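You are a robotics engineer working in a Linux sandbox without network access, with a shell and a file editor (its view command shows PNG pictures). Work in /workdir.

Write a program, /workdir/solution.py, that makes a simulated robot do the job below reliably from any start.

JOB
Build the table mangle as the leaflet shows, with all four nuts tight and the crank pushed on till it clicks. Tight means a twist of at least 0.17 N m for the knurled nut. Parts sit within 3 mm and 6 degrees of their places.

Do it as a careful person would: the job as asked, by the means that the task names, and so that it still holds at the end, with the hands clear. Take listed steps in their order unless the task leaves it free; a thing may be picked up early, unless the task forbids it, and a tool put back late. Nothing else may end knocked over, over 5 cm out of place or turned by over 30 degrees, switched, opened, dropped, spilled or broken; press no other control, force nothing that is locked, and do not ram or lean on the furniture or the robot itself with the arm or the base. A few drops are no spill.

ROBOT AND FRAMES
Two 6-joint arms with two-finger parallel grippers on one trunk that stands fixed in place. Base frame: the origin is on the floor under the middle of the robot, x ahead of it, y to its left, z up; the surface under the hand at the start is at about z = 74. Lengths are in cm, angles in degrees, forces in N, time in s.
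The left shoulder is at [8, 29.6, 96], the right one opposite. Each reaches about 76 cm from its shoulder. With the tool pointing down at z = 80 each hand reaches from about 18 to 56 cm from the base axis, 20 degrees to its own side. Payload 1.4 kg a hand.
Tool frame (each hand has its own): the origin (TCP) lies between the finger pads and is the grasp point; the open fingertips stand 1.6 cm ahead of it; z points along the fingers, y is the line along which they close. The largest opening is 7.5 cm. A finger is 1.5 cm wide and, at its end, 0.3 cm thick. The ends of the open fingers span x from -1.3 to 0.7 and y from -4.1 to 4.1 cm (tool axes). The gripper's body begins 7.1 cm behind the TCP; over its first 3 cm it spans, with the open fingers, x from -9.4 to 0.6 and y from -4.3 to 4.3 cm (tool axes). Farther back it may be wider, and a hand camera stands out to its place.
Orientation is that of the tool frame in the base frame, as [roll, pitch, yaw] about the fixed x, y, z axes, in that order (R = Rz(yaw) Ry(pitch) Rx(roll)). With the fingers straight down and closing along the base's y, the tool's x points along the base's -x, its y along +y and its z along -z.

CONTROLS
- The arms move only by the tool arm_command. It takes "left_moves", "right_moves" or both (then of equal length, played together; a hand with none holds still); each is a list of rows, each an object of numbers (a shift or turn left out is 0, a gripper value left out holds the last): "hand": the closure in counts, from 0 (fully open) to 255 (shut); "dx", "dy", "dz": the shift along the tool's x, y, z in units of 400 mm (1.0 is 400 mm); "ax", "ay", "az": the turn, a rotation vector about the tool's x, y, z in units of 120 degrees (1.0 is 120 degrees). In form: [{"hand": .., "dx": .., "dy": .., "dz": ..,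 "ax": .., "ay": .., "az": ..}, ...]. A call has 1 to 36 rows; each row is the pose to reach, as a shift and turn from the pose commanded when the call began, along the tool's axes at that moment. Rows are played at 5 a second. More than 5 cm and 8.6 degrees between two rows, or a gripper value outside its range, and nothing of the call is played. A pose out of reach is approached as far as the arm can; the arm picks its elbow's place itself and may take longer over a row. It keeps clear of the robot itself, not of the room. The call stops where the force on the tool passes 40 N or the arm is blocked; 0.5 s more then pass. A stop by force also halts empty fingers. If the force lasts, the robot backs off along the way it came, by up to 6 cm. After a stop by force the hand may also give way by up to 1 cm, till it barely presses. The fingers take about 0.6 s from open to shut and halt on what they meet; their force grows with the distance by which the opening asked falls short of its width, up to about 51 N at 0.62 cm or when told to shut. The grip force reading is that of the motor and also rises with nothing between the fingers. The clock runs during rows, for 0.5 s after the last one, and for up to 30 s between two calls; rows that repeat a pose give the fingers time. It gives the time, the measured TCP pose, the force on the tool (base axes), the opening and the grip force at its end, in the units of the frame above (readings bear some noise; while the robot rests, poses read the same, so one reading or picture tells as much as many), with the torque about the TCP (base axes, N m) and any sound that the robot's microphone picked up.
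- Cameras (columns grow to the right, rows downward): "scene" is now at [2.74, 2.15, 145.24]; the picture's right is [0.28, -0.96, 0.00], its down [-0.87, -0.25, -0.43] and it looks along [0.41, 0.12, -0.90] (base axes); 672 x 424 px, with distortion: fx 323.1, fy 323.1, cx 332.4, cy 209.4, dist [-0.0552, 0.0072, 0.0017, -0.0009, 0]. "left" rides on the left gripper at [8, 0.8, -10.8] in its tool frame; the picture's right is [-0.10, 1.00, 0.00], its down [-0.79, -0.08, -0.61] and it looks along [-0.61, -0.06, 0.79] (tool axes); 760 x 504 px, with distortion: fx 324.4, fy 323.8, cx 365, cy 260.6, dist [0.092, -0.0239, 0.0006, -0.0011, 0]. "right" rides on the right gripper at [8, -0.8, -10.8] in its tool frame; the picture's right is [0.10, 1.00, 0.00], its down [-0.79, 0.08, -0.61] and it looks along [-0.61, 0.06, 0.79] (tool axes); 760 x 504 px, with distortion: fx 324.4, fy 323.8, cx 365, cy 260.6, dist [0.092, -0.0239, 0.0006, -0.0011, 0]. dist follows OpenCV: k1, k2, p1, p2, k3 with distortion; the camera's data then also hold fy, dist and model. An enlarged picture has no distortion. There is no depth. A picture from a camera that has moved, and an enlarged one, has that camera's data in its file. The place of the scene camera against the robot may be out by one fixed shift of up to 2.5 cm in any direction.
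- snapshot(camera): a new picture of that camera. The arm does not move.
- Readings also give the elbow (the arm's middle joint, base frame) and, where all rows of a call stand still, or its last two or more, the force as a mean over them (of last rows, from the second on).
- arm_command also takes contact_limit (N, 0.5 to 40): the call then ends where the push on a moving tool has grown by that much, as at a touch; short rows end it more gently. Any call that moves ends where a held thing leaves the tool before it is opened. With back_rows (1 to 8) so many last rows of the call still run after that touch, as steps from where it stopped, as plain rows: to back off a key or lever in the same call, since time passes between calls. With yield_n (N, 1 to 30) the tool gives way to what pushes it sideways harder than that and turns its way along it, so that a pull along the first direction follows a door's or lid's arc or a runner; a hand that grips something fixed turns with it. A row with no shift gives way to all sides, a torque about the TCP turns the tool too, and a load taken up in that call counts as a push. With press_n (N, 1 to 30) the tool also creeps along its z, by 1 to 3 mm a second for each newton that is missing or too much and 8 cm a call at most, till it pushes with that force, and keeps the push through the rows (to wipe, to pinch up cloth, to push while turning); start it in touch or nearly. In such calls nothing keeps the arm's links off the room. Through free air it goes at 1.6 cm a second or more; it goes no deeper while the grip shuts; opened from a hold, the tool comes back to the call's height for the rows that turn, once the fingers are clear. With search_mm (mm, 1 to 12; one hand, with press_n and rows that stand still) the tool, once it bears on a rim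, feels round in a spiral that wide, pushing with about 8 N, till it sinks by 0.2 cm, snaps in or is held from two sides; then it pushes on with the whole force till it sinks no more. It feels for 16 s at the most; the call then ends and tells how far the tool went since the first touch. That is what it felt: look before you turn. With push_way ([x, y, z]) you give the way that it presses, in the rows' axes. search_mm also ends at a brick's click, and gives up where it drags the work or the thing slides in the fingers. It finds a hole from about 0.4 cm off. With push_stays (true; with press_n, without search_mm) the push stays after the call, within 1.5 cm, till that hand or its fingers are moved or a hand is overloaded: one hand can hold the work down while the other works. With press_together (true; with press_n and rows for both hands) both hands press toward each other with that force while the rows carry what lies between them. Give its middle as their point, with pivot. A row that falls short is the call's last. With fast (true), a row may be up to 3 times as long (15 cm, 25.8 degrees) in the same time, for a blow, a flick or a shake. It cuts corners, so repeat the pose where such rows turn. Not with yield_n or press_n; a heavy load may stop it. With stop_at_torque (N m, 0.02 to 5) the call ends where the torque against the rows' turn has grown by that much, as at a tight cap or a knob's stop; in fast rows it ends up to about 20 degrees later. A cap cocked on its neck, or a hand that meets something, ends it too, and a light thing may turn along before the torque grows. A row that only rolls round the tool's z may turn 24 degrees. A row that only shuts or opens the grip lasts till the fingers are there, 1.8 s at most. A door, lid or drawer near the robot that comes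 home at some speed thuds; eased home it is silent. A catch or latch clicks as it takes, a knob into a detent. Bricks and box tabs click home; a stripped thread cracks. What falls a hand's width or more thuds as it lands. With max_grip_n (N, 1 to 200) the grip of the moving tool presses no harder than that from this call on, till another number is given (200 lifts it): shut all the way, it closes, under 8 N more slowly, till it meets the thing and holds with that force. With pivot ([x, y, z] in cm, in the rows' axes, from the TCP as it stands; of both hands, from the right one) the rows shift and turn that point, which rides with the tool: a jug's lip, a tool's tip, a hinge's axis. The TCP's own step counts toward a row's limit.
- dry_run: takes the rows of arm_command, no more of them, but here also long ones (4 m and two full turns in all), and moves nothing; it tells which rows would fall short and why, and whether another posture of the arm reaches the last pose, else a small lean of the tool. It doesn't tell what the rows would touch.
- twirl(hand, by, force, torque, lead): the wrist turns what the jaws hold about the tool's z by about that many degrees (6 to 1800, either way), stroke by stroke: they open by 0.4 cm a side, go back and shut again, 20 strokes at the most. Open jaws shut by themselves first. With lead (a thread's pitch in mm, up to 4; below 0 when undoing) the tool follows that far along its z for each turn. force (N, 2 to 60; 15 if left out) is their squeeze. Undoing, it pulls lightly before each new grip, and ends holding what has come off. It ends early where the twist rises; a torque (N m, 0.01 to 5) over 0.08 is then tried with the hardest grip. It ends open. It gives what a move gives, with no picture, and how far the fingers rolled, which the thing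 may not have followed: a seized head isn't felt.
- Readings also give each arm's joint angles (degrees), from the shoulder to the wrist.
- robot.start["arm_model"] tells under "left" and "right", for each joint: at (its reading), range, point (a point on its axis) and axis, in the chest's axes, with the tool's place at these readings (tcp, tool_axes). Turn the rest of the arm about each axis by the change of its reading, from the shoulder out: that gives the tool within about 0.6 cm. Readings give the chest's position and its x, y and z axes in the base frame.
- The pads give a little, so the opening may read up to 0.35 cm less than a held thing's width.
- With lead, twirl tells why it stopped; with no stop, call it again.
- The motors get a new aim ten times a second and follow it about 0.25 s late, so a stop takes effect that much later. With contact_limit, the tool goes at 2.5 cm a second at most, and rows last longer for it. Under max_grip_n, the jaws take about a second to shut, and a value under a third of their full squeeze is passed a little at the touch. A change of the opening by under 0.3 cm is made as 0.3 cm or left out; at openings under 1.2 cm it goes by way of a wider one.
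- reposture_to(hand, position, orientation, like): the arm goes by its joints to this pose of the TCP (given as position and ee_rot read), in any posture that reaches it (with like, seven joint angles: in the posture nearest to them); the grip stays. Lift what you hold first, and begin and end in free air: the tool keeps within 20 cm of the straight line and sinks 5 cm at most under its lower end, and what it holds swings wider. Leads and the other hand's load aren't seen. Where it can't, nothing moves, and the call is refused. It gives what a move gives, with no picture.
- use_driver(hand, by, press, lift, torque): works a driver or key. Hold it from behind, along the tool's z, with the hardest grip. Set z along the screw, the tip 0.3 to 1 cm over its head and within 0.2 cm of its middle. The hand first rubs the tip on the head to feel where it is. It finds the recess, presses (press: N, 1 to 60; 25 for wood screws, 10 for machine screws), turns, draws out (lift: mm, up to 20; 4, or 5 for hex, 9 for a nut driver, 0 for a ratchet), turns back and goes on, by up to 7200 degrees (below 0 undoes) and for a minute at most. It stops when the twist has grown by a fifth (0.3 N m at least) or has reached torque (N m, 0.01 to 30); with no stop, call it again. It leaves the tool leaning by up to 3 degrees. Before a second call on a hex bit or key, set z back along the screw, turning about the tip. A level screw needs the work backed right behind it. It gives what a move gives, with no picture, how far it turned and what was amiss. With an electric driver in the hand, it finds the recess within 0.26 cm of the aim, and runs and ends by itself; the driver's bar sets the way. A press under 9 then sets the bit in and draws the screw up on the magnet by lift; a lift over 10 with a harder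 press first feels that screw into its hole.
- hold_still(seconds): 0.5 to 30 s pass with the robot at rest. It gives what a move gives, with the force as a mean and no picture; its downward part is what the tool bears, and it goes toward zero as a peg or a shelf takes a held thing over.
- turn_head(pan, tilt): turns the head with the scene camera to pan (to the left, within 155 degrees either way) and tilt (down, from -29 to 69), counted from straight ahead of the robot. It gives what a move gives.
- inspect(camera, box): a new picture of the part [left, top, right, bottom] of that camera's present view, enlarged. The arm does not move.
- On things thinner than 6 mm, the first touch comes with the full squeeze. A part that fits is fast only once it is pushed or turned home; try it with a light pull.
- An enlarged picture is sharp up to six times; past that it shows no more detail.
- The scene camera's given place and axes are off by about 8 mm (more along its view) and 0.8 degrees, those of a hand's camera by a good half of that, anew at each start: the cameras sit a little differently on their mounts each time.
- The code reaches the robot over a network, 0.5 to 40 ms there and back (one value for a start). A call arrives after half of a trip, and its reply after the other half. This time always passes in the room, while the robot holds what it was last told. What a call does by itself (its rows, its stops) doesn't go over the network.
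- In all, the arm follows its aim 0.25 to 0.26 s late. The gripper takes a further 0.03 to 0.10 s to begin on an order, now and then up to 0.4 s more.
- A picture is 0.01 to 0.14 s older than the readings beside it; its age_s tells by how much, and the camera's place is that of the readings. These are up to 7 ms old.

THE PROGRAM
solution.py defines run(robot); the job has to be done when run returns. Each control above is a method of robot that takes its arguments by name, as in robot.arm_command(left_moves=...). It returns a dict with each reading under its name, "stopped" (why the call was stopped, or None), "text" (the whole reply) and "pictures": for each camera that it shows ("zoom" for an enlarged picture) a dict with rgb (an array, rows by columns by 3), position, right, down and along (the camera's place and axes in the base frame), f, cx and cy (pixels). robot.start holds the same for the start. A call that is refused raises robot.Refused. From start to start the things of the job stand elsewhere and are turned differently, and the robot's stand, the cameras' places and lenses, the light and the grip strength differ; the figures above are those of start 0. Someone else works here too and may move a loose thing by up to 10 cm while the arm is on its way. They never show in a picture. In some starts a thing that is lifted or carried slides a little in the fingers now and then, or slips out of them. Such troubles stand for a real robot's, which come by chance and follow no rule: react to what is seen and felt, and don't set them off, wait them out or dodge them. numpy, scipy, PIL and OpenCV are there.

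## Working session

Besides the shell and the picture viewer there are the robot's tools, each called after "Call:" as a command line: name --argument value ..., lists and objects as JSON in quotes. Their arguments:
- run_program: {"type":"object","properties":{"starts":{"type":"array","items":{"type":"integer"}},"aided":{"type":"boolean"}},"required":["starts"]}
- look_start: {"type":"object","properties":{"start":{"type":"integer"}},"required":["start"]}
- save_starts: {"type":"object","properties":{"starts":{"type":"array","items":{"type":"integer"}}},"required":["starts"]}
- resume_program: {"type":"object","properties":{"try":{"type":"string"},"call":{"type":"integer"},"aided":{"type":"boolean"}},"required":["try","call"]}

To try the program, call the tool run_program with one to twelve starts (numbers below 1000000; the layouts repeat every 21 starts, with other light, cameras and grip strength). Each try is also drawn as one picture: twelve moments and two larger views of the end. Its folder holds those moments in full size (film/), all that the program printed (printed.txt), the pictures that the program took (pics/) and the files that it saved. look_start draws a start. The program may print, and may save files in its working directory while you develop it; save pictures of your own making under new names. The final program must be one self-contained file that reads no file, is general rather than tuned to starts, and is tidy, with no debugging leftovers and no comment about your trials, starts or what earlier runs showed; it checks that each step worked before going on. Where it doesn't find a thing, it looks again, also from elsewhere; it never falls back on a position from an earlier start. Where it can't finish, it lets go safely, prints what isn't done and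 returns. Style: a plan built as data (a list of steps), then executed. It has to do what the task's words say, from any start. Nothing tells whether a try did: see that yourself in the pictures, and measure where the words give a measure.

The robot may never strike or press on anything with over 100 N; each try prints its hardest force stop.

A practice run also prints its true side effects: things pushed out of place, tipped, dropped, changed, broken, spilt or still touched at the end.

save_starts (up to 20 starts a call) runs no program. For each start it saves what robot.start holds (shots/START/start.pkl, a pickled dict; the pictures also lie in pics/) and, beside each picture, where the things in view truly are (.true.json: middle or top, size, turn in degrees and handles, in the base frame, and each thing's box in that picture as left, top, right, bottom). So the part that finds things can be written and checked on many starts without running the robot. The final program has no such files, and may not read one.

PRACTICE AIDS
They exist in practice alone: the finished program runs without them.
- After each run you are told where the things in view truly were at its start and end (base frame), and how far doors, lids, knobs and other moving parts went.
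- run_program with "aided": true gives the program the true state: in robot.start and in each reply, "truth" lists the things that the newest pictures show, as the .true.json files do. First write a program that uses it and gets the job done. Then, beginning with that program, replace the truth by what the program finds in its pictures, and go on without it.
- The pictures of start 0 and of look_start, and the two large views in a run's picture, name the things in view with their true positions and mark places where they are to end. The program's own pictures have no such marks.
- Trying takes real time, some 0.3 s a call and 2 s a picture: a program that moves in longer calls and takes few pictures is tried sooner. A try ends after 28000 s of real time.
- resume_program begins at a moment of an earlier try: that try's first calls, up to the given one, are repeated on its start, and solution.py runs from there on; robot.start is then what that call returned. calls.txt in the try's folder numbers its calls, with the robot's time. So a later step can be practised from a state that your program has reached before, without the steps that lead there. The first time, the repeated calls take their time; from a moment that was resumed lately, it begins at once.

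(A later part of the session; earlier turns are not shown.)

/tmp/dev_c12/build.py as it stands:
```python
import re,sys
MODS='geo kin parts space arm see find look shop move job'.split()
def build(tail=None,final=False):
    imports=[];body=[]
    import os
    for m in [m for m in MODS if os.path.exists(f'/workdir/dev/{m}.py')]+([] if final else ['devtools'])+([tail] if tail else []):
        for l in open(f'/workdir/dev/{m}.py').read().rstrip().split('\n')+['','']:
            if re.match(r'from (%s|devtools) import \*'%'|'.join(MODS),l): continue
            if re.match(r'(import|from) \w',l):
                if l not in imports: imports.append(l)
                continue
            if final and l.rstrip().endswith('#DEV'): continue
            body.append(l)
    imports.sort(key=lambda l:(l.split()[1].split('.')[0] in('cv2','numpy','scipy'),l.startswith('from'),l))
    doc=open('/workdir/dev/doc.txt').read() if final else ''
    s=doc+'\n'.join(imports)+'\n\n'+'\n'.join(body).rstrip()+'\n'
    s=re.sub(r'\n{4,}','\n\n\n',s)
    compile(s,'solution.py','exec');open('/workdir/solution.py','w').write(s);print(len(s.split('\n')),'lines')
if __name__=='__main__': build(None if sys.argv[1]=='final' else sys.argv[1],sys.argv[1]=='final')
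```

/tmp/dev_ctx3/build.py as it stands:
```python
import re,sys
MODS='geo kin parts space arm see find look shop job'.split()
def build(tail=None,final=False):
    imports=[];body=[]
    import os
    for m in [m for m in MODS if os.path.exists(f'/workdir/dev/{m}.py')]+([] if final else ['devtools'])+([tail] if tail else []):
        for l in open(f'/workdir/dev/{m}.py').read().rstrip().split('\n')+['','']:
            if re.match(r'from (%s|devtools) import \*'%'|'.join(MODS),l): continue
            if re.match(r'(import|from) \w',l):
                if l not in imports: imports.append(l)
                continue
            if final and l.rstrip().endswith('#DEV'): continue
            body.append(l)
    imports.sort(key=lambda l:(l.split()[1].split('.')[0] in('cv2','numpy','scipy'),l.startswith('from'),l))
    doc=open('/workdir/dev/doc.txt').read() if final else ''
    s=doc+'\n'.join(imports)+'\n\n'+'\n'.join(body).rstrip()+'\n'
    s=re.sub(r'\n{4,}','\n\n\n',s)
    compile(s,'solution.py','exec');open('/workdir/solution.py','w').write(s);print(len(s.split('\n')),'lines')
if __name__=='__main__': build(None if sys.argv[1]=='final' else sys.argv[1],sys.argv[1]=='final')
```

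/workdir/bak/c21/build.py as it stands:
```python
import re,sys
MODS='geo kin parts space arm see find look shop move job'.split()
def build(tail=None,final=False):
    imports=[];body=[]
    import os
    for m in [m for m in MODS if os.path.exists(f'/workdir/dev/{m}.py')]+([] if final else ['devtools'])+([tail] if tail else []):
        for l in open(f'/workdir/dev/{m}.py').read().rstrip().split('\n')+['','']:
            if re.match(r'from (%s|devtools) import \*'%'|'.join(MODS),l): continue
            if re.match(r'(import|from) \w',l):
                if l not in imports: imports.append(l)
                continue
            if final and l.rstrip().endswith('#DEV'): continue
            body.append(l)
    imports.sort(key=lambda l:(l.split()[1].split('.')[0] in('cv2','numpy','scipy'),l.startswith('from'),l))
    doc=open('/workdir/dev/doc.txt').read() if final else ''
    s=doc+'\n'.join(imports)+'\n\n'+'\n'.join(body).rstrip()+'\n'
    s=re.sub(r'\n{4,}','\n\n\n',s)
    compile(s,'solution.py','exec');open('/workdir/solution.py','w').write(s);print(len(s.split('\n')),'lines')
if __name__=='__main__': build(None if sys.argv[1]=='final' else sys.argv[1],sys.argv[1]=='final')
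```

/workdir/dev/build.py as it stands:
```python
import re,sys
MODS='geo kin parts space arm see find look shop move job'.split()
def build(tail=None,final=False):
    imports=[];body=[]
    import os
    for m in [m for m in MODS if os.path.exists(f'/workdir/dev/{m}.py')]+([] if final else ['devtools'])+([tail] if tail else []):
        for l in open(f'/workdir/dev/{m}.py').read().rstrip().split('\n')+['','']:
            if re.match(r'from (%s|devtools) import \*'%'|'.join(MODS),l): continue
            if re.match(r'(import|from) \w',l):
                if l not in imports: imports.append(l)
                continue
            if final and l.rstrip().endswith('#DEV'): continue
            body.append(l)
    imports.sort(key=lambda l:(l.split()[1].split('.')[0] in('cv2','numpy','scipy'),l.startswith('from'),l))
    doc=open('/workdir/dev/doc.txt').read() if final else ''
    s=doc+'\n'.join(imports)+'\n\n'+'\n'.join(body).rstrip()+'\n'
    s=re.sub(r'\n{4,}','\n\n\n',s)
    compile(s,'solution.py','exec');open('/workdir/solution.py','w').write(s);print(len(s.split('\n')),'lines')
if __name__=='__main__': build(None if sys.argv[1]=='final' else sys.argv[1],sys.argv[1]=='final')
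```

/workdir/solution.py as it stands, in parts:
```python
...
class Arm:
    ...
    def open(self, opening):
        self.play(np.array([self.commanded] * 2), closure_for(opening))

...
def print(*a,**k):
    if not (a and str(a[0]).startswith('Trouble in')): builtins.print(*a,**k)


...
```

```bash
cd /workdir/dev; export PYTHONPATH=.:$PYTHONPATH; python3 build.py final && mkdir -p ../bak/c22 && cp ../solution.py ../bak/c22/final_c.py && cp *.py ../bak/c22/ 2>/dev/null; python3 build.py e14; python3 -c "import ast;ast.parse(open('/workdir/solution.py').read());print('ok')"; wc -l ../solution.py ../bak/c22/final_c.py; cat e14.py; diff ../bak/c21/final_b.py ../bak/c22/final_c.py; nproc; df -h /workdir | tail -1
```

```text
3495 lines
3683 lines
ok
  3682 ../solution.py
  3494 ../bak/c22/final_c.py
  7176 total
from devtools import *
_persist=Fitter.persist
def _persist2(self,action,*a,**k):
    if not (a and isinstance(a[0],Step)): return _persist(self,action,*a,**k)
    i=PLAN.index(a[0]);DEV['shop']=self
    if i==0: save_state(self,'map')
    trace('STEP',i,a[0].action,a[0].kind.name)
    try: _persist(self,action,*a,**k)
    except Trouble as e:
        trace('FAILED',i,e);save_state(self,'fail');raise
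    save_state(self,str(i))
Fitter.persist=_persist2
run=guarded(run)
836c836,837
< ROBOT_BULK = Shape([box(-5, 16, -42.6, 42.6, 79, 85.9), cone(2, (0, 0), 5, 5, 85, 152)] +
---
> TRUNK_BOTTOM, TRUNK_TOP = 79., 85.875
> ROBOT_BULK = Shape([box(-5, 16, -42.6, 42.6, TRUNK_BOTTOM, TRUNK_TOP), cone(2, (0, 0), 5, 5, 85, 152)] +
886,887c887,890
<         """Whether balls about the points (last but one axis) all stay above the relief."""
<         return (X[..., 2] - (radius if above is None else above) > self.under(X, radius)).all(-1)
---
>         """Whether balls about the points (last but one axis) all stay above the relief, or between the table and the trunk."""
>         z, heights = X[..., 2], self.under(X, radius)
>         heights[(heights == TRUNK_TOP) & (z < TRUNK_BOTTOM - 1 - radius)] = TABLE
>         return (z - (radius if above is None else above) > heights).all(-1)
2471c2474
< SHUT_IN_COST = 4.5
---
> SHUT_IN_COST = 3.5
2952c2955
< SHAFT_TIP, HUB_TIP, FLOAT = 14.4, 18.25, 0.18
---
> SHAFT_TIP, HUB_TIP, FLOAT = 14.4, 18.25, 0.16
2
/dev/vda        252G   12G   70G  15% /
```

Call:
run_program --starts '[133,107,121,143,85,45,88]'

```text
start 133: the program ran to its end; ended at 3551 s after 1898 calls; force stops 1, the hardest at 40 N; side effects: none; picture: runs/059_start133/film.png
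truly, at the start (base frame, cm): mangle frame middle [46.8, 14.6, 84.7], turned 167.0 degrees; drip pan middle [32.2, 58.0, 75.0], turned 18.0 degrees; drive roller middle [47.1, 35.9, 77.4], turned 92.0 degrees; top roller middle [45.4, 44.5, 77.4], turned -88.0 degrees; wooden bearing middle [54.7, -5.0, 75.1], turned -40.0 degrees; brass bearing middle [41.8, -10.4, 76.1], turned -25.0 degrees; coil spring middle [38.3, -29.7, 75.3], turned -132.0 degrees; feed board middle [34.5, -17.0, 74.6], turned -90.0 degrees; wooden bearing middle [43.0, -22.3, 75.1], turned -94.0 degrees; brass bearing middle [21.4, -23.9, 77.0], turned -59.0 degrees; coil spring middle [22.8, -36.2, 75.3], turned -87.0 degrees; feed board middle [48.5, -17.0, 74.6], turned -90.0 degrees; top rail middle [23.1, 26.4, 75.9], turned 87.0 degrees; knurled nut middle [18.7, 2.3, 74.8], turned 40.0 degrees; knurled nut middle [34.7, -44.5, 74.8], turned -56.0 degrees; knurled nut middle [42.9, -31.6, 74.8], turned 108.0 degrees
truly, at the end (base frame, cm): mangle frame middle [36.7, 14.3, 84.7], turned -95.0 degrees; drip pan middle [36.6, 14.2, 76.4], turned 85.0 degrees; drive roller middle [36.5, 13.0, 82.2], turned -5.0 degrees; top roller middle [36.7, 14.4, 87.2], turned -5.0 degrees; brass bearing middle [35.5, 1.8, 89.7], turned -95.0 degrees; coil spring middle [38.0, 26.7, 91.9], turned -60.0 degrees; feed board middle [43.7, 13.6, 83.0], turned -95.0 degrees; wooden bearing middle [35.5, 1.8, 80.7], turned -95.0 degrees; brass bearing middle [37.9, 26.7, 89.7], turned -95.0 degrees; feed board middle [29.7, 15.0, 83.0], turned -95.0 degrees; top rail middle [36.7, 14.2, 95.2], turned -95.0 degrees; knurled nut middle [35.0, 27.0, 94.9], turned 139.0 degrees; knurled nut middle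 [38.4, 1.6, 94.9], turned -20.0 degrees; knurled nut middle [40.8, 26.5, 94.9], turned 1.0 degrees; knurled nut middle [32.6, 2.1, 94.9], turned 34.0 degrees; crank middle [34.9, -5.5, 79.3], turned -5.0 degrees
The mangle is built.

start 107: the program ran to its end; ended at 1014 s after 515 calls; force stops 0; side effects: none; picture: runs/059_start107/film.png
truly, at the start (base frame, cm): mangle frame middle [56.2, 41.4, 84.7], turned -172.0 degrees; drive roller middle [44.2, 57.6, 77.4], turned 90.0 degrees; top roller middle [42.9, 66.3, 77.4], turned -90.0 degrees; wooden bearing middle [34.8, -2.7, 76.0], turned 33.0 degrees; brass bearing middle [50.6, 19.1, 76.1], turned -91.0 degrees; coil spring middle [64.1, -6.6, 75.3], turned 112.0 degrees; feed board middle [44.5, 13.6, 74.6], turned -92.0 degrees; wooden bearing middle [45.0, -20.3, 75.1], turned -31.0 degrees; brass bearing middle [52.2, -14.3, 76.1], turned -32.0 degrees; coil spring middle [44.6, -14.3, 75.3], turned 172.0 degrees; feed board middle [57.6, 5.6, 74.6], turned -92.0 degrees; top rail middle [32.0, 36.4, 75.9], turned -85.0 degrees; knurled nut middle [33.1, 18.2, 74.8], turned 10.0 degrees; knurled nut middle [29.1, -7.2, 75.7], turned 117.0 degrees; knurled nut middle [32.8, 7.9, 75.7], turned -95.0 degrees; knurled nut middle [38.2, 18.0, 74.8], turned 119.0 degrees
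truly, at the end (base frame, cm): mangle frame middle [41.2, 35.8, 84.7], turned -91.0 degrees; drip pan middle [32.6, 81.0, 75.0], turned 56.0 degrees; drive roller middle [44.2, 57.6, 77.4], turned 90.0 degrees; top roller middle [42.9, 66.3, 77.4], turned -90.0 degrees; wooden bearing middle [34.8, -2.7, 76.0], turned 33.0 degrees; brass bearing middle [50.7, 11.0, 76.1], turned 150.0 degrees; coil spring middle [64.1, -6.6, 75.3], turned 112.0 degrees; feed board middle [59.0, -18.8, 74.6], turned -150.0 degrees; wooden bearing middle [45.0, -20.3, 75.1], turned -31.0 degrees; brass bearing middle [52.2, -14.3, 76.1], turned -32.0 degrees; coil spring middle [44.6, -14.3, 75.3], turned 172.0 degrees; feed board middle [57.6, 5.6, 74.6], turned -92.0 degrees; top rail middle [43.3, -6.7, 75.9], turned 60.0 degrees; knurled nut middle [33.1, 18.2, 74.8], turned 10.0 degrees; knurled nut middle [29.1, -7.2, 75.7], turned 117.0 degrees; knurled nut middle [32.8, 7.9, 75.7], turned -95.0 degrees
Gave up: no grip is to be had on the drip pan. Not done: fit (drip pan), fit (wooden bearing), fit (wooden bearing), fit (drive roller), fit (top roller), turn (frame), fit (brass bearing), fit (brass bearing), fit (spring), fit (spring), fit (top rail), fit (knurled nut), tighten (knurled nut), fit (knurled nut), tighten (knurled nut), fit (knurled nut), tighten (knurled nut), fit (knurled nut), tighten (knurled nut), fit (feed board), fit (feed board), fit (crank), click (crank), centre (drive roller), hang (crank).

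start 121: the program ran to its end; ended at 2438 s after 1425 calls; force stops 0; side effects: none; picture: runs/059_start121/film.png
truly, at the start (base frame, cm): mangle frame middle [47.6, 20.5, 84.7], turned 108.0 degrees; drip pan middle [31.6, 68.5, 75.0], turned 71.0 degrees; drive roller middle [43.8, 43.1, 77.4], turned 86.0 degrees; top roller middle [42.9, 51.9, 77.4], turned -94.0 degrees; wooden bearing middle [21.3, 0.5, 75.1], turned 176.0 degrees; brass bearing middle [62.0, -16.0, 76.1], turned -141.0 degrees; coil spring middle [27.0, -22.5, 76.2], turned 107.0 degrees; feed board middle [39.5, -12.0, 74.6], turned -90.0 degrees; wooden bearing middle [46.2, -4.3, 75.1], turned 119.0 degrees; brass bearing middle [57.8, -2.9, 76.1], turned 7.0 degrees; coil spring middle [36.2, -3.4, 75.3], turned 138.0 degrees; feed board middle [54.7, -20.4, 74.6], turned -92.0 degrees; top rail middle [25.8, 19.9, 75.9], turned -92.0 degrees; knurled nut middle [29.6, -32.6, 74.8], turned 75.0 degrees; knurled nut middle [47.0, -11.8, 74.8], turned 174.0 degrees; knurled nut middle [25.1, -13.2, 75.7], turned 108.0 degrees
truly, at the end (base frame, cm): mangle frame middle [42.9, 19.7, 84.7], turned 85.0 degrees; drip pan middle [42.8, 19.6, 76.4], turned -95.0 degrees; drive roller middle [42.8, 18.4, 82.2], turned 175.0 degrees; top roller middle [42.9, 19.8, 87.1], turned -5.0 degrees; wooden bearing middle [43.9, 32.1, 80.7], turned -95.0 degrees; brass bearing middle [41.8, 7.2, 89.6], turned -95.0 degrees; coil spring middle [41.8, 7.2, 91.8], turned 76.0 degrees; feed board middle [49.9, 19.0, 83.0], turned -95.0 degrees; wooden bearing middle [41.7, 7.2, 80.7], turned 85.0 degrees; brass bearing middle [44.0, 32.1, 89.6], turned 85.0 degrees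; coil spring middle [44.0, 32.0, 91.8], turned 120.0 degrees; feed board middle [35.9, 20.3, 83.0], turned -95.0 degrees; top rail middle [42.9, 19.6, 95.2], turned -95.0 degrees; knurled nut middle [41.1, 32.4, 94.9], turned 116.0 degrees; knurled nut middle [46.8, 31.9, 94.9], turned 177.0 degrees; knurled nut middle [44.7, 7.0, 94.9], turned 172.0 degrees
The mangle is built.

start 143: the program ran to its end; ended at 3437 s after 2175 calls; force stops 1, the hardest at 40 N; side effects: none; picture: runs/059_start143/film.png
truly, at the start (base frame, cm): mangle frame middle [38.7, 53.9, 84.7], turned -54.0 degrees; drip pan middle [-8.6, 75.0, 75.0], turned -16.0 degrees; drive roller middle [18.1, 64.5, 77.4], turned 134.0 degrees; top roller middle [11.0, 69.8, 77.4], turned -46.0 degrees; wooden bearing middle [39.7, 11.8, 75.1], turned -156.0 degrees; brass bearing middle [51.4, 35.5, 76.1], turned 160.0 degrees; coil spring middle [57.7, 2.7, 75.3], turned 97.0 degrees; feed board middle [54.1, 23.0, 74.6], turned -45.0 degrees; wooden bearing middle [64.3, 3.5, 75.1], turned 49.0 degrees; brass bearing middle [43.4, 17.0, 77.0], turned -64.0 degrees; coil spring middle [66.6, 9.0, 75.3], turned 122.0 degrees; feed board middle [64.2, 32.9, 74.6], turned -48.0 degrees; top rail middle [25.0, 41.5, 75.9], turned -50.0 degrees; knurled nut middle [73.2, 13.8, 74.8], turned 43.0 degrees; knurled nut middle [50.3, 0.6, 74.8], turned 117.0 degrees; knurled nut middle [62.3, 25.8, 74.8], turned -102.0 degrees
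truly, at the end (base frame, cm): mangle frame middle [38.1, 52.7, 84.7], turned -72.0 degrees; drip pan middle [38.0, 52.7, 76.4], turned 108.0 degrees; drive roller middle [38.5, 51.7, 82.2], turned 18.0 degrees; top roller middle [37.9, 53.0, 87.1], turned -162.0 degrees; wooden bearing middle [42.0, 40.9, 80.7], turned -72.0 degrees; brass bearing middle [34.1, 64.6, 89.6], turned 108.0 degrees; coil spring middle [41.9, 40.9, 91.8], turned 116.0 degrees; feed board middle [44.7, 55.0, 83.0], turned 108.0 degrees; brass bearing middle [41.9, 40.9, 89.6], turned -72.0 degrees; coil spring middle [34.1, 64.6, 91.8], turned 141.0 degrees; feed board middle [31.4, 50.6, 83.0], turned -72.0 degrees; top rail middle [38.1, 52.8, 95.2], turned 108.0 degrees; knurled nut middle [39.2, 40.0, 94.9], turned 56.0 degrees; knurled nut middle [36.9, 65.5, 94.9], turned -31.0 degrees; knurled nut middle [44.7, 41.8, 94.9], turned 113.0 degrees; crank middle [44.4, 33.3, 78.7], turned 79.0 degrees
Gave up: the crank is out of reach. Not done: fit (crank), click (crank), centre (drive roller), hang (crank).

start 85: the program ran to its end; ended at 3863 s after 2163 calls; force stops 0; side effects: none; picture: runs/059_start85/film.png
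truly, at the start (base frame, cm): mangle frame middle [60.8, 16.9, 84.7], turned 95.0 degrees; drip pan middle [45.7, 63.7, 75.0], turned -151.0 degrees; drive roller middle [48.9, 38.4, 77.4], turned 86.0 degrees; top roller middle [48.2, 47.2, 77.4], turned -94.0 degrees; wooden bearing middle [44.4, 6.4, 75.1], turned 17.0 degrees; brass bearing middle [70.1, -21.7, 76.1], turned 161.0 degrees; coil spring middle [46.3, -0.1, 75.3], turned 96.0 degrees; feed board middle [49.5, -17.0, 74.6], turned -90.0 degrees; wooden bearing middle [31.1, -11.6, 75.7], turned -55.0 degrees; brass bearing middle [41.4, -35.3, 76.1], turned 123.0 degrees; coil spring middle [55.3, -28.3, 75.3], turned 29.0 degrees; feed board middle [63.5, -17.0, 74.6], turned -90.0 degrees; top rail middle [36.2, 15.0, 75.9], turned -93.0 degrees; knurled nut middle [56.9, -20.7, 74.8], turned -148.0 degrees; knurled nut middle [40.3, -11.3, 75.7], turned -114.0 degrees; knurled nut middle [36.7, -28.4, 75.7], turned -92.0 degrees
truly, at the end (base frame, cm): mangle frame middle [42.0, 16.4, 84.7], turned 78.0 degrees; drip pan middle [41.9, 16.4, 76.4], turned 78.0 degrees; drive roller middle [41.7, 15.2, 82.2], turned -12.0 degrees; top roller middle [41.9, 16.6, 87.1], turned 168.0 degrees; wooden bearing middle [39.5, 4.1, 80.7], turned 78.0 degrees; brass bearing middle [44.5, 28.6, 89.6], turned -102.0 degrees; coil spring middle [44.6, 28.5, 91.8], turned -152.0 degrees; feed board middle [48.7, 14.9, 83.0], turned -102.0 degrees; wooden bearing middle [44.5, 28.6, 80.7], turned 78.0 degrees; brass bearing middle [39.5, 4.1, 89.6], turned -102.0 degrees; coil spring middle [39.5, 4.1, 91.8], turned -43.0 degrees; feed board middle [35.1, 17.8, 83.0], turned 78.0 degrees; top rail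 middle [42.0, 16.4, 95.2], turned -101.0 degrees; knurled nut middle [36.6, 4.8, 94.9], turned -110.0 degrees; knurled nut middle [42.3, 3.6, 94.9], turned -118.0 degrees; knurled nut middle [41.6, 29.3, 94.9], turned -107.0 degrees
The mangle is built.

start 45: the program ran to its end; ended at 2085 s after 1268 calls; force stops 4, the hardest at 45 N; side effects: mg block0 is still touched; picture: runs/059_start45/film.png
truly, at the start (base frame, cm): mangle frame middle [48.6, 28.0, 84.7], turned -180.0 degrees; drip pan middle [48.2, 43.6, 75.0], turned 11.0 degrees; drive roller middle [48.0, 53.9, 77.4], turned 90.0 degrees; top roller middle [46.5, 62.6, 77.4], turned -90.0 degrees; wooden bearing middle [41.8, -24.3, 75.1], turned 75.0 degrees; brass bearing middle [20.0, -1.6, 75.5], turned 128.0 degrees; coil spring middle [47.1, -10.3, 75.3], turned -148.0 degrees; feed board middle [39.5, -2.0, 74.6], turned -90.0 degrees; wooden bearing middle [45.1, 6.2, 75.1], turned 37.0 degrees; brass bearing middle [34.4, -2.7, 76.5], turned 168.0 degrees; coil spring middle [23.2, -21.4, 75.3], turned -38.0 degrees; feed board middle [56.1, 1.4, 74.6], turned -96.0 degrees; top rail middle [26.2, 33.4, 75.9], turned -92.0 degrees; knurled nut middle [46.4, -19.0, 74.8], turned -169.0 degrees; knurled nut middle [29.9, 14.2, 74.8], turned 167.0 degrees; knurled nut middle [29.7, -0.1, 75.7], turned -6.0 degrees
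truly, at the end (base frame, cm): mangle frame middle [42.1, 30.8, 84.7], turned 95.0 degrees; drip pan middle [42.1, 30.7, 76.4], turned -85.0 degrees; drive roller middle [42.2, 29.5, 82.2], turned 6.0 degrees; top roller middle [42.2, 30.8, 87.1], turned -175.0 degrees; wooden bearing middle [41.0, 43.2, 80.7], turned 95.0 degrees; brass bearing middle [9.3, 6.6, 15.7], turned -76.0 degrees; coil spring middle [47.1, -10.3, 75.3], turned -148.0 degrees; feed board middle [39.5, -2.0, 74.6], turned -90.0 degrees; wooden bearing middle [43.4, 18.3, 80.7], turned 95.0 degrees; brass bearing middle [43.3, 18.3, 89.6], turned -85.0 degrees; coil spring middle [23.2, -21.4, 75.3], turned -38.0 degrees; feed board middle [56.1, 1.4, 74.6], turned -96.0 degrees; top rail middle [26.2, 33.4, 75.9], turned -92.0 degrees; knurled nut middle [46.4, -19.0, 74.8], turned -169.0 degrees; knurled nut middle [29.9, 14.2, 74.8], turned 167.0 degrees; knurled nut middle [29.7, -0.1, 75.7], turned -6.0 degrees
Gave up: the brass bearing does not sit in its place. Not done: fit (brass bearing), fit (spring), fit (spring), fit (top rail), fit (knurled nut), tighten (knurled nut), fit (knurled nut), tighten (knurled nut), fit (knurled nut), tighten (knurled nut), fit (knurled nut), tighten (knurled nut), fit (feed board), fit (feed board), fit (crank), click (crank), centre (drive roller), hang (crank).

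start 88: the program ran to its end; ended at 3086 s after 1972 calls; force stops 0; side effects: mg nut3 is still touched; picture: runs/059_start88/film.png
truly, at the start (base frame, cm): mangle frame middle [49.6, 22.8, 84.7], turned -86.0 degrees; drip pan middle [34.5, 67.7, 75.0], turned 6.0 degrees; drive roller middle [38.4, 44.0, 77.4], turned 89.0 degrees; top roller middle [37.0, 52.7, 77.4], turned -91.0 degrees; wooden bearing middle [64.3, 0.0, 75.1], turned 121.0 degrees; brass bearing middle [61.6, -13.0, 76.1], turned 5.0 degrees; coil spring middle [48.0, 0.9, 75.3], turned 83.0 degrees; feed board middle [39.5, -12.0, 74.6], turned -90.0 degrees; wooden bearing middle [46.9, -19.0, 75.1], turned 76.0 degrees; brass bearing middle [47.7, -27.7, 76.1], turned -48.0 degrees; coil spring middle [43.6, -9.8, 75.3], turned -8.0 degrees; feed board middle [53.5, -12.0, 74.6], turned -90.0 degrees; top rail middle [28.9, 18.3, 75.9], turned 105.0 degrees; knurled nut middle [26.1, -11.6, 75.7], turned -121.0 degrees; knurled nut middle [30.8, -19.3, 75.7], turned 18.0 degrees; knurled nut middle [37.9, -31.2, 74.8], turned 109.0 degrees
truly, at the end (base frame, cm): mangle frame middle [42.4, 21.1, 84.7], turned -115.0 degrees; drip pan middle [42.3, 21.1, 76.4], turned -115.0 degrees; drive roller middle [41.8, 19.7, 82.2], turned -25.0 degrees; top roller middle [42.4, 21.1, 87.1], turned 155.0 degrees; wooden bearing middle [47.8, 32.4, 80.7], turned -115.0 degrees; brass bearing middle [47.7, 32.4, 89.6], turned 65.0 degrees; coil spring middle [37.1, 9.7, 91.8], turned -2.0 degrees; feed board middle [39.5, -12.0, 74.6], turned -90.0 degrees; wooden bearing middle [37.1, 9.7, 80.7], turned 65.0 degrees; brass bearing middle [37.1, 9.8, 89.6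], turned 65.0 degrees; coil spring middle [47.7, 32.4, 91.8], turned -33.0 degrees; feed board middle [53.5, -12.0, 74.6], turned -90.0 degrees; top rail middle [42.4, 21.2, 95.2], turned -115.0 degrees; knurled nut middle [39.7, 8.5, 94.9], turned 3.0 degrees; knurled nut middle [34.5, 11.0, 94.9], turned -26.0 degrees; knurled nut middle [50.3, 31.2, 94.9], turned 2.0 degrees
Gave up: the knurled nut does not sit in its place. Not done: fit (knurled nut), tighten (knurled nut), fit (feed board), fit (feed board), fit (crank), click (crank), centre (drive roller), hang (crank).
```

```bash
cd /workdir; cat L; for s in 107 143 45 88; do wc -l runs/059_start$s/log.txt; done; W=170 ./L 059_start107 0 400 ' (sided|room|rest|side|rock|stroke|lower|ERR|small|wiggle) ' | tail -120
```

```text
#!/bin/bash
# L run-pattern from to [exclude-regex]
cd /workdir; d=$(ls -d runs/$1|tail -1); awk -v a=${2:-0} -v b=${3:-99999} '{n=substr($1,2)+0; if ($1 ~ /^c[0-9]+$/) on=(n>=a&&n<=b); if(on) print}' $d/log.txt | grep -v -e ' large ' -e ' sight ' | grep -E -v "${4:-XXXX}" | sed 's/-0\.00/0/g; s/0\.00/0/g; s/ 0\./ ./g; s/-0\./-./g; s/\[0\./[./g; s/wooden bearing/wood/; s/brass bearing/brass/; s/knurled nut/nut/; s/sag .*//' | cut -c1-${W:-170}
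299 runs/059_start107/log.txt
1821 runs/059_start143/log.txt
922 runs/059_start45/log.txt
1410 runs/059_start88/log.txt
c182 drag -4.62 -15.42 [6.90 17.50 -.90] [-.22 .03 -.40] 3.16 [.08 -.17 .02] [-.20 -.06 -.68]
c183 drag -5.03 -15.56 [7.20 17.20 -.80] [-.24 -.08 -.34] 3.16 [.09 -.04 .06] [-.12 -.27 -.72]
c184 drag -5.35 -15.87 [9.50 18.80 -1.90] [-.27 -.11 -.32] 3.16 [.19 -.14 .14] [-.34 -.16 -.58]
c185 drag -5.50 -16.05 [9.10 17.80 -2.10] [-.13 -.08 -.08] 3.16 [.15 -.16 .24] [-.31 -.50 -.12]
c186 drag -5.52 -16.21 [7.30 19.30 -2.20] [-.32 -.25 -.33] 3.16 [.22 -.02 .23] [-.42 -.56 -.09]
c187 drag -5.52 -16.52 [10.60 19.70 -2.60] [-.07 .21 .12] 3.16 [.16 .05 .27] [-.45 -.68 .19]
c188 drag -5.47 -16.90 [8.80 22.10 -7.00] [-.32 .06 -.06] 3.16 [.17 .15 .27] [-.29 -.90 .73]
c189 drag -5.41 -17.39 [5.40 24.10 -5.00] [-.62 -.37 -.33] 3.16 [.20 .37 .23] [-.19 -.88 1.13]
c190 drag -5.57 -17.89 [5.40 25.60 -1.90] [-.77 -.13 -.45] 3.16 [.18 .30 .20] [-.06 -.91 1.30]
c196 frame .62 [.79 -.12 -.20 -.06 -.11 -.17] merits [22.56 22.64 22.56 22.60 22.65] #31
c196 dragged [.29 2.05 2.47]
c196 ways 2.26 2
c196 way [(2, 165, 8), (2, 180, 16)] []
c196 shut in []
c200 frame .55 [.21 .31 -.38 .55 -.16 -.38] merits [20.26 20.46 14.08 20.28 20.35] #32
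c203 frame .59 [0 .02 .03 .05 -.09 .04] merits [22.10] #33
c205 frame grip left 43 1.58 [.07 -.07 -.19 .20 -.07 -.12] [-.10 .30 .90]
c206 drag -13.97 1.93 [5.80 -3.10 .30] [.18 -.44 .33] 1.58 [-.41 .23 -.08] [.02 1.20 .75]
c208 drag -13.11 3.02 [14.60 2.60 0] [-.33 .38 -.33] 1.61 [.15 .41 0] [.27 -.11 .66]
c210 drag -12.84 4.24 [12.00 -1.10 -.10] [-.38 .33 -.28] 1.61 [.09 .73 .02] [.99 .10 1.15]
c211 drag -12.53 5.40 [15.60 -1.00 -.10] [-.44 .61 -.29] 1.64 [.08 .86 .05] [1.48 .07 1.41]
c212 drag -12.29 6.46 [13.30 2.00 0] [-.56 .47 -.24] 1.64 [.08 .88 .06] [1.65 -.01 1.56]
c213 drag -12.15 6.38 [11.10 -1.60 .60] [-.52 .35 -.27] 1.64 [.03 .90 .07] [1.43 -.09 1.50]
c219 frame .58 [-.42 .13 -.23 .45 -.20 -1.93] merits [22.09 6.76 22.03 22.05 6.49] #34
c219 dragged [.24 1.09 -1.20]
c219 ways 1.81 2
c219 way [(2, 180, 18), (6, -105, 2)] []
c219 shut in []
c222 frame .56 [-.14 -.06 -.25 .55 -.08 -.11] merits [21.82 21.81 21.81 21.73 21.75] #35
c225 frame .61 [-.07 -.02 .04 .01 .05 -.11] merits [23.99] #36
c227 frame grip left 42 1.61 [.07 -.03 -.13 .19 -.06 .01] [-2.30 -1.90 1.40]
c228 drag -12.93 -1.28 [11.90 5.00 .60] [-.18 .27 -.08] 1.58 [-.45 .08 -.11] [-.16 .69 .94]
c229 drag -12.42 -.10 [15.10 4.20 .70] [-.49 .47 -.27] 1.61 [.17 .37 -.04] [.52 -.41 .53]
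c230 drag -12.63 1.07 [13.50 5.50 0] [-.54 .29 -.21] 1.61 [-.10 .60 .01] [.82 .19 .83]
c231 drag -12.66 2.16 [13.20 3.70 1.00] [-.53 .35 -.28] 1.64 [.07 .72 0] [1.38 .15 .97]
c232 drag -12.94 3.19 [14.20 2.20 -1.10] [-.57 .40 -.29] 1.64 [.24 .76 .04] [1.46 -.15 .51]
c233 drag -13.46 4.14 [12.60 1.10 -.90] [-.50 .22 -.25] 1.61 [-.13 .63 .08] [1.10 .10 .87]
c234 drag -13.65 4.82 [12.00 2.50 -.30] [-.60 .42 -.44] 1.61 [0 .44 .17] [.79 -.21 .35]
c235 drag -14.01 5.38 [14.20 -2.00 -3.00] [-.21 .10 -.11] 1.58 [.13 .16 .17] [.27 -.22 -.25]
c236 drag -14.55 5.84 [17.20 -6.70 -8.60] [.25 .10 .10] 1.58 [.30 -.12 .17] [.03 -.92 -.55]
c237 drag -15.31 6.24 [19.70 -11.90 -7.70] [.80 .19 .46] 1.61 [.35 -.30 .15] [-.42 -.73 -1.08]
c238 drag -15.72 6.41 [17.90 -10.70 -3.70] [.54 .25 .32] 1.61 [.31 -.35 .10] [-.56 -.84 -1.12]
c244 frame .58 [.05 -.39 -.11 .31 .02 .01] merits [22.73 22.77 10.15 22.81 22.64] #37
c244 dragged [.86 -1.21 -2.15]
c244 ways .92 1
c244 way [(4, -165, 2)] []
c244 shut in []
c247 frame .61 [.16 .27 -.09 .27 -.27 .50] merits [23.18 23.23 17.92 23.18 22.04] #38
c250 frame .62 [.02 -.05 .05 .16 -.07 .16] merits [24.17] #39
c252 frame grip left 33 1.98 [-.08 .05 .01 .17 .08 -.18] [-4.90 1.10 .10]
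c253 drag -13.99 -8.79 [14.50 3.70 -.30] [.29 -.07 -.05] 1.98 [-.44 -.42 -.09] [-.38 .59 -1.15]
c254 drag -13.67 -8.95 [14.10 8.60 -2.40] [-.22 -.23 -.22] 2.01 [.07 -.14 -.06] [-.09 .08 -.09]
c255 drag -13.70 -8.97 [15.80 6.00 -1.90] [-.08 0 -.23] 1.98 [.06 -.13 -.06] [-.15 .08 -.17]
c261 frame .60 [.08 -.01 -.10 .44 -.34 .26] merits [24.12 13.01 12.21 24.00 24.17] #40
c261 dragged [.10 .41 1.18]
c261 ways -.64 0
c261 way [] []
c261 crank end [40.93 35.87 88.85] [30 2.13 .16] 1.00
c261 roller end 0 30
c261 crank end [40.93 35.87 -91.15] [.64 .37 .98] 1.00
c261 roller end 0 1.98
c262 STATE 0 t=618 real=855 cpu=183 MB=413
c262 STEP 1 fit drip pan
c262 nudge drip pan left [-5.66 -5.66 0] [-3.56 -3.65 1.98] [-.04 .33 -.94] True
c267 refine drip pan .45 [.88 -.27 -.06] .25 #41
c268 ends 146 .41
c268 confirm drip pan .65 1.00
c278 nudged [-6.66 -7.00 -.45] [.70 -.80 1.00]
c279 TROUBLE no grip is to be had on the drip pan
c293 small
c293 missing #42
c293 legs drip pan 1 left leans 39.99 40 [36.00 79.89 75.00] [40.93 35.87 75.40]
c297 refine drip pan .21 [-.35 -.45 -.02] .90 #43
c297 refine drip pan .30 [-.61 -.69 0] 1.23 #44
c298 ends 66 .36
c298 confirm drip pan .57 .44
c301 refine drip pan .26 [-.02 .01 -.04] .53 #45
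c301 refine drip pan .26 [-.02 .01 -.04] .52 #46
c302 TROUBLE the drip pan is no longer where it was
c315 small
c315 missing #47
c315 legs drip pan 1 left leans 40.01 40 [35.91 79.91 75.02] [40.93 35.87 75.40]
c319 refine drip pan .23 [-.33 -.46 -.03] .41 #48
c319 refine drip pan .31 [-.58 -.70 0] .55 #49
c320 ends 66 .37
c320 confirm drip pan .56 .44
c323 refine drip pan .22 [.01 0 -.02] .19 #50
c323 refine drip pan .24 [.09 .01 -.02] .14 #51
c324 TROUBLE the drip pan is no longer where it was
c337 small
c337 missing #52
c337 legs drip pan 1 left leans 44.98 45.00 [35.96 80 75.00] [40.93 35.87 75.40]
c341 refine drip pan .22 [-.39 -.53 -.04] .57 #53
c341 refine drip pan .29 [-.64 -.79 -.03] .61 #54
c342 ends 66 .35
c342 confirm drip pan .54 .44
c345 refine drip pan .27 [0 0 -.04] .21 #55
c345 refine drip pan .28 [.03 0 -.04] .47 #56
c346 TROUBLE the drip pan is no longer where it was
c359 small
c359 missing #57
c359 legs drip pan 1 left leans 39.99 40 [36.01 79.87 75.00] [40.93 35.87 75.40]
c363 refine drip pan .21 [-.40 -.41 -.02] .88 #58
c363 refine drip pan .30 [-.67 -.64 .01] 1.31 #59
c364 ends 66 .38
c364 confirm drip pan .56 .44
c368 refine drip pan .22 [.01 -.01 -.03] .34 #60
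c368 refine drip pan .26 [.10 -.02 -.03] .16 #61
c369 TROUBLE the drip pan is no longer where it was
c382 small
c382 missing drip pan #62
c382 fallen drip pan .43 .16 [34.46 78.00 75.66] #63
c385 small
c385 missing #64
c385 nudge drip pan left [-3.46 -2.00 0] [9.55 5.16 .56] [.21 .70 -.68] False
c390 refine drip pan .41 [-.13 -.24 .07] .25 #65
c391 ends 66 .50
c391 confirm drip pan .65 .58
c395 nudged [-4.05 -2.12 -.27] [-.30 -.70 -.40]
c396 TROUBLE no grip is to be had on the drip pan
```

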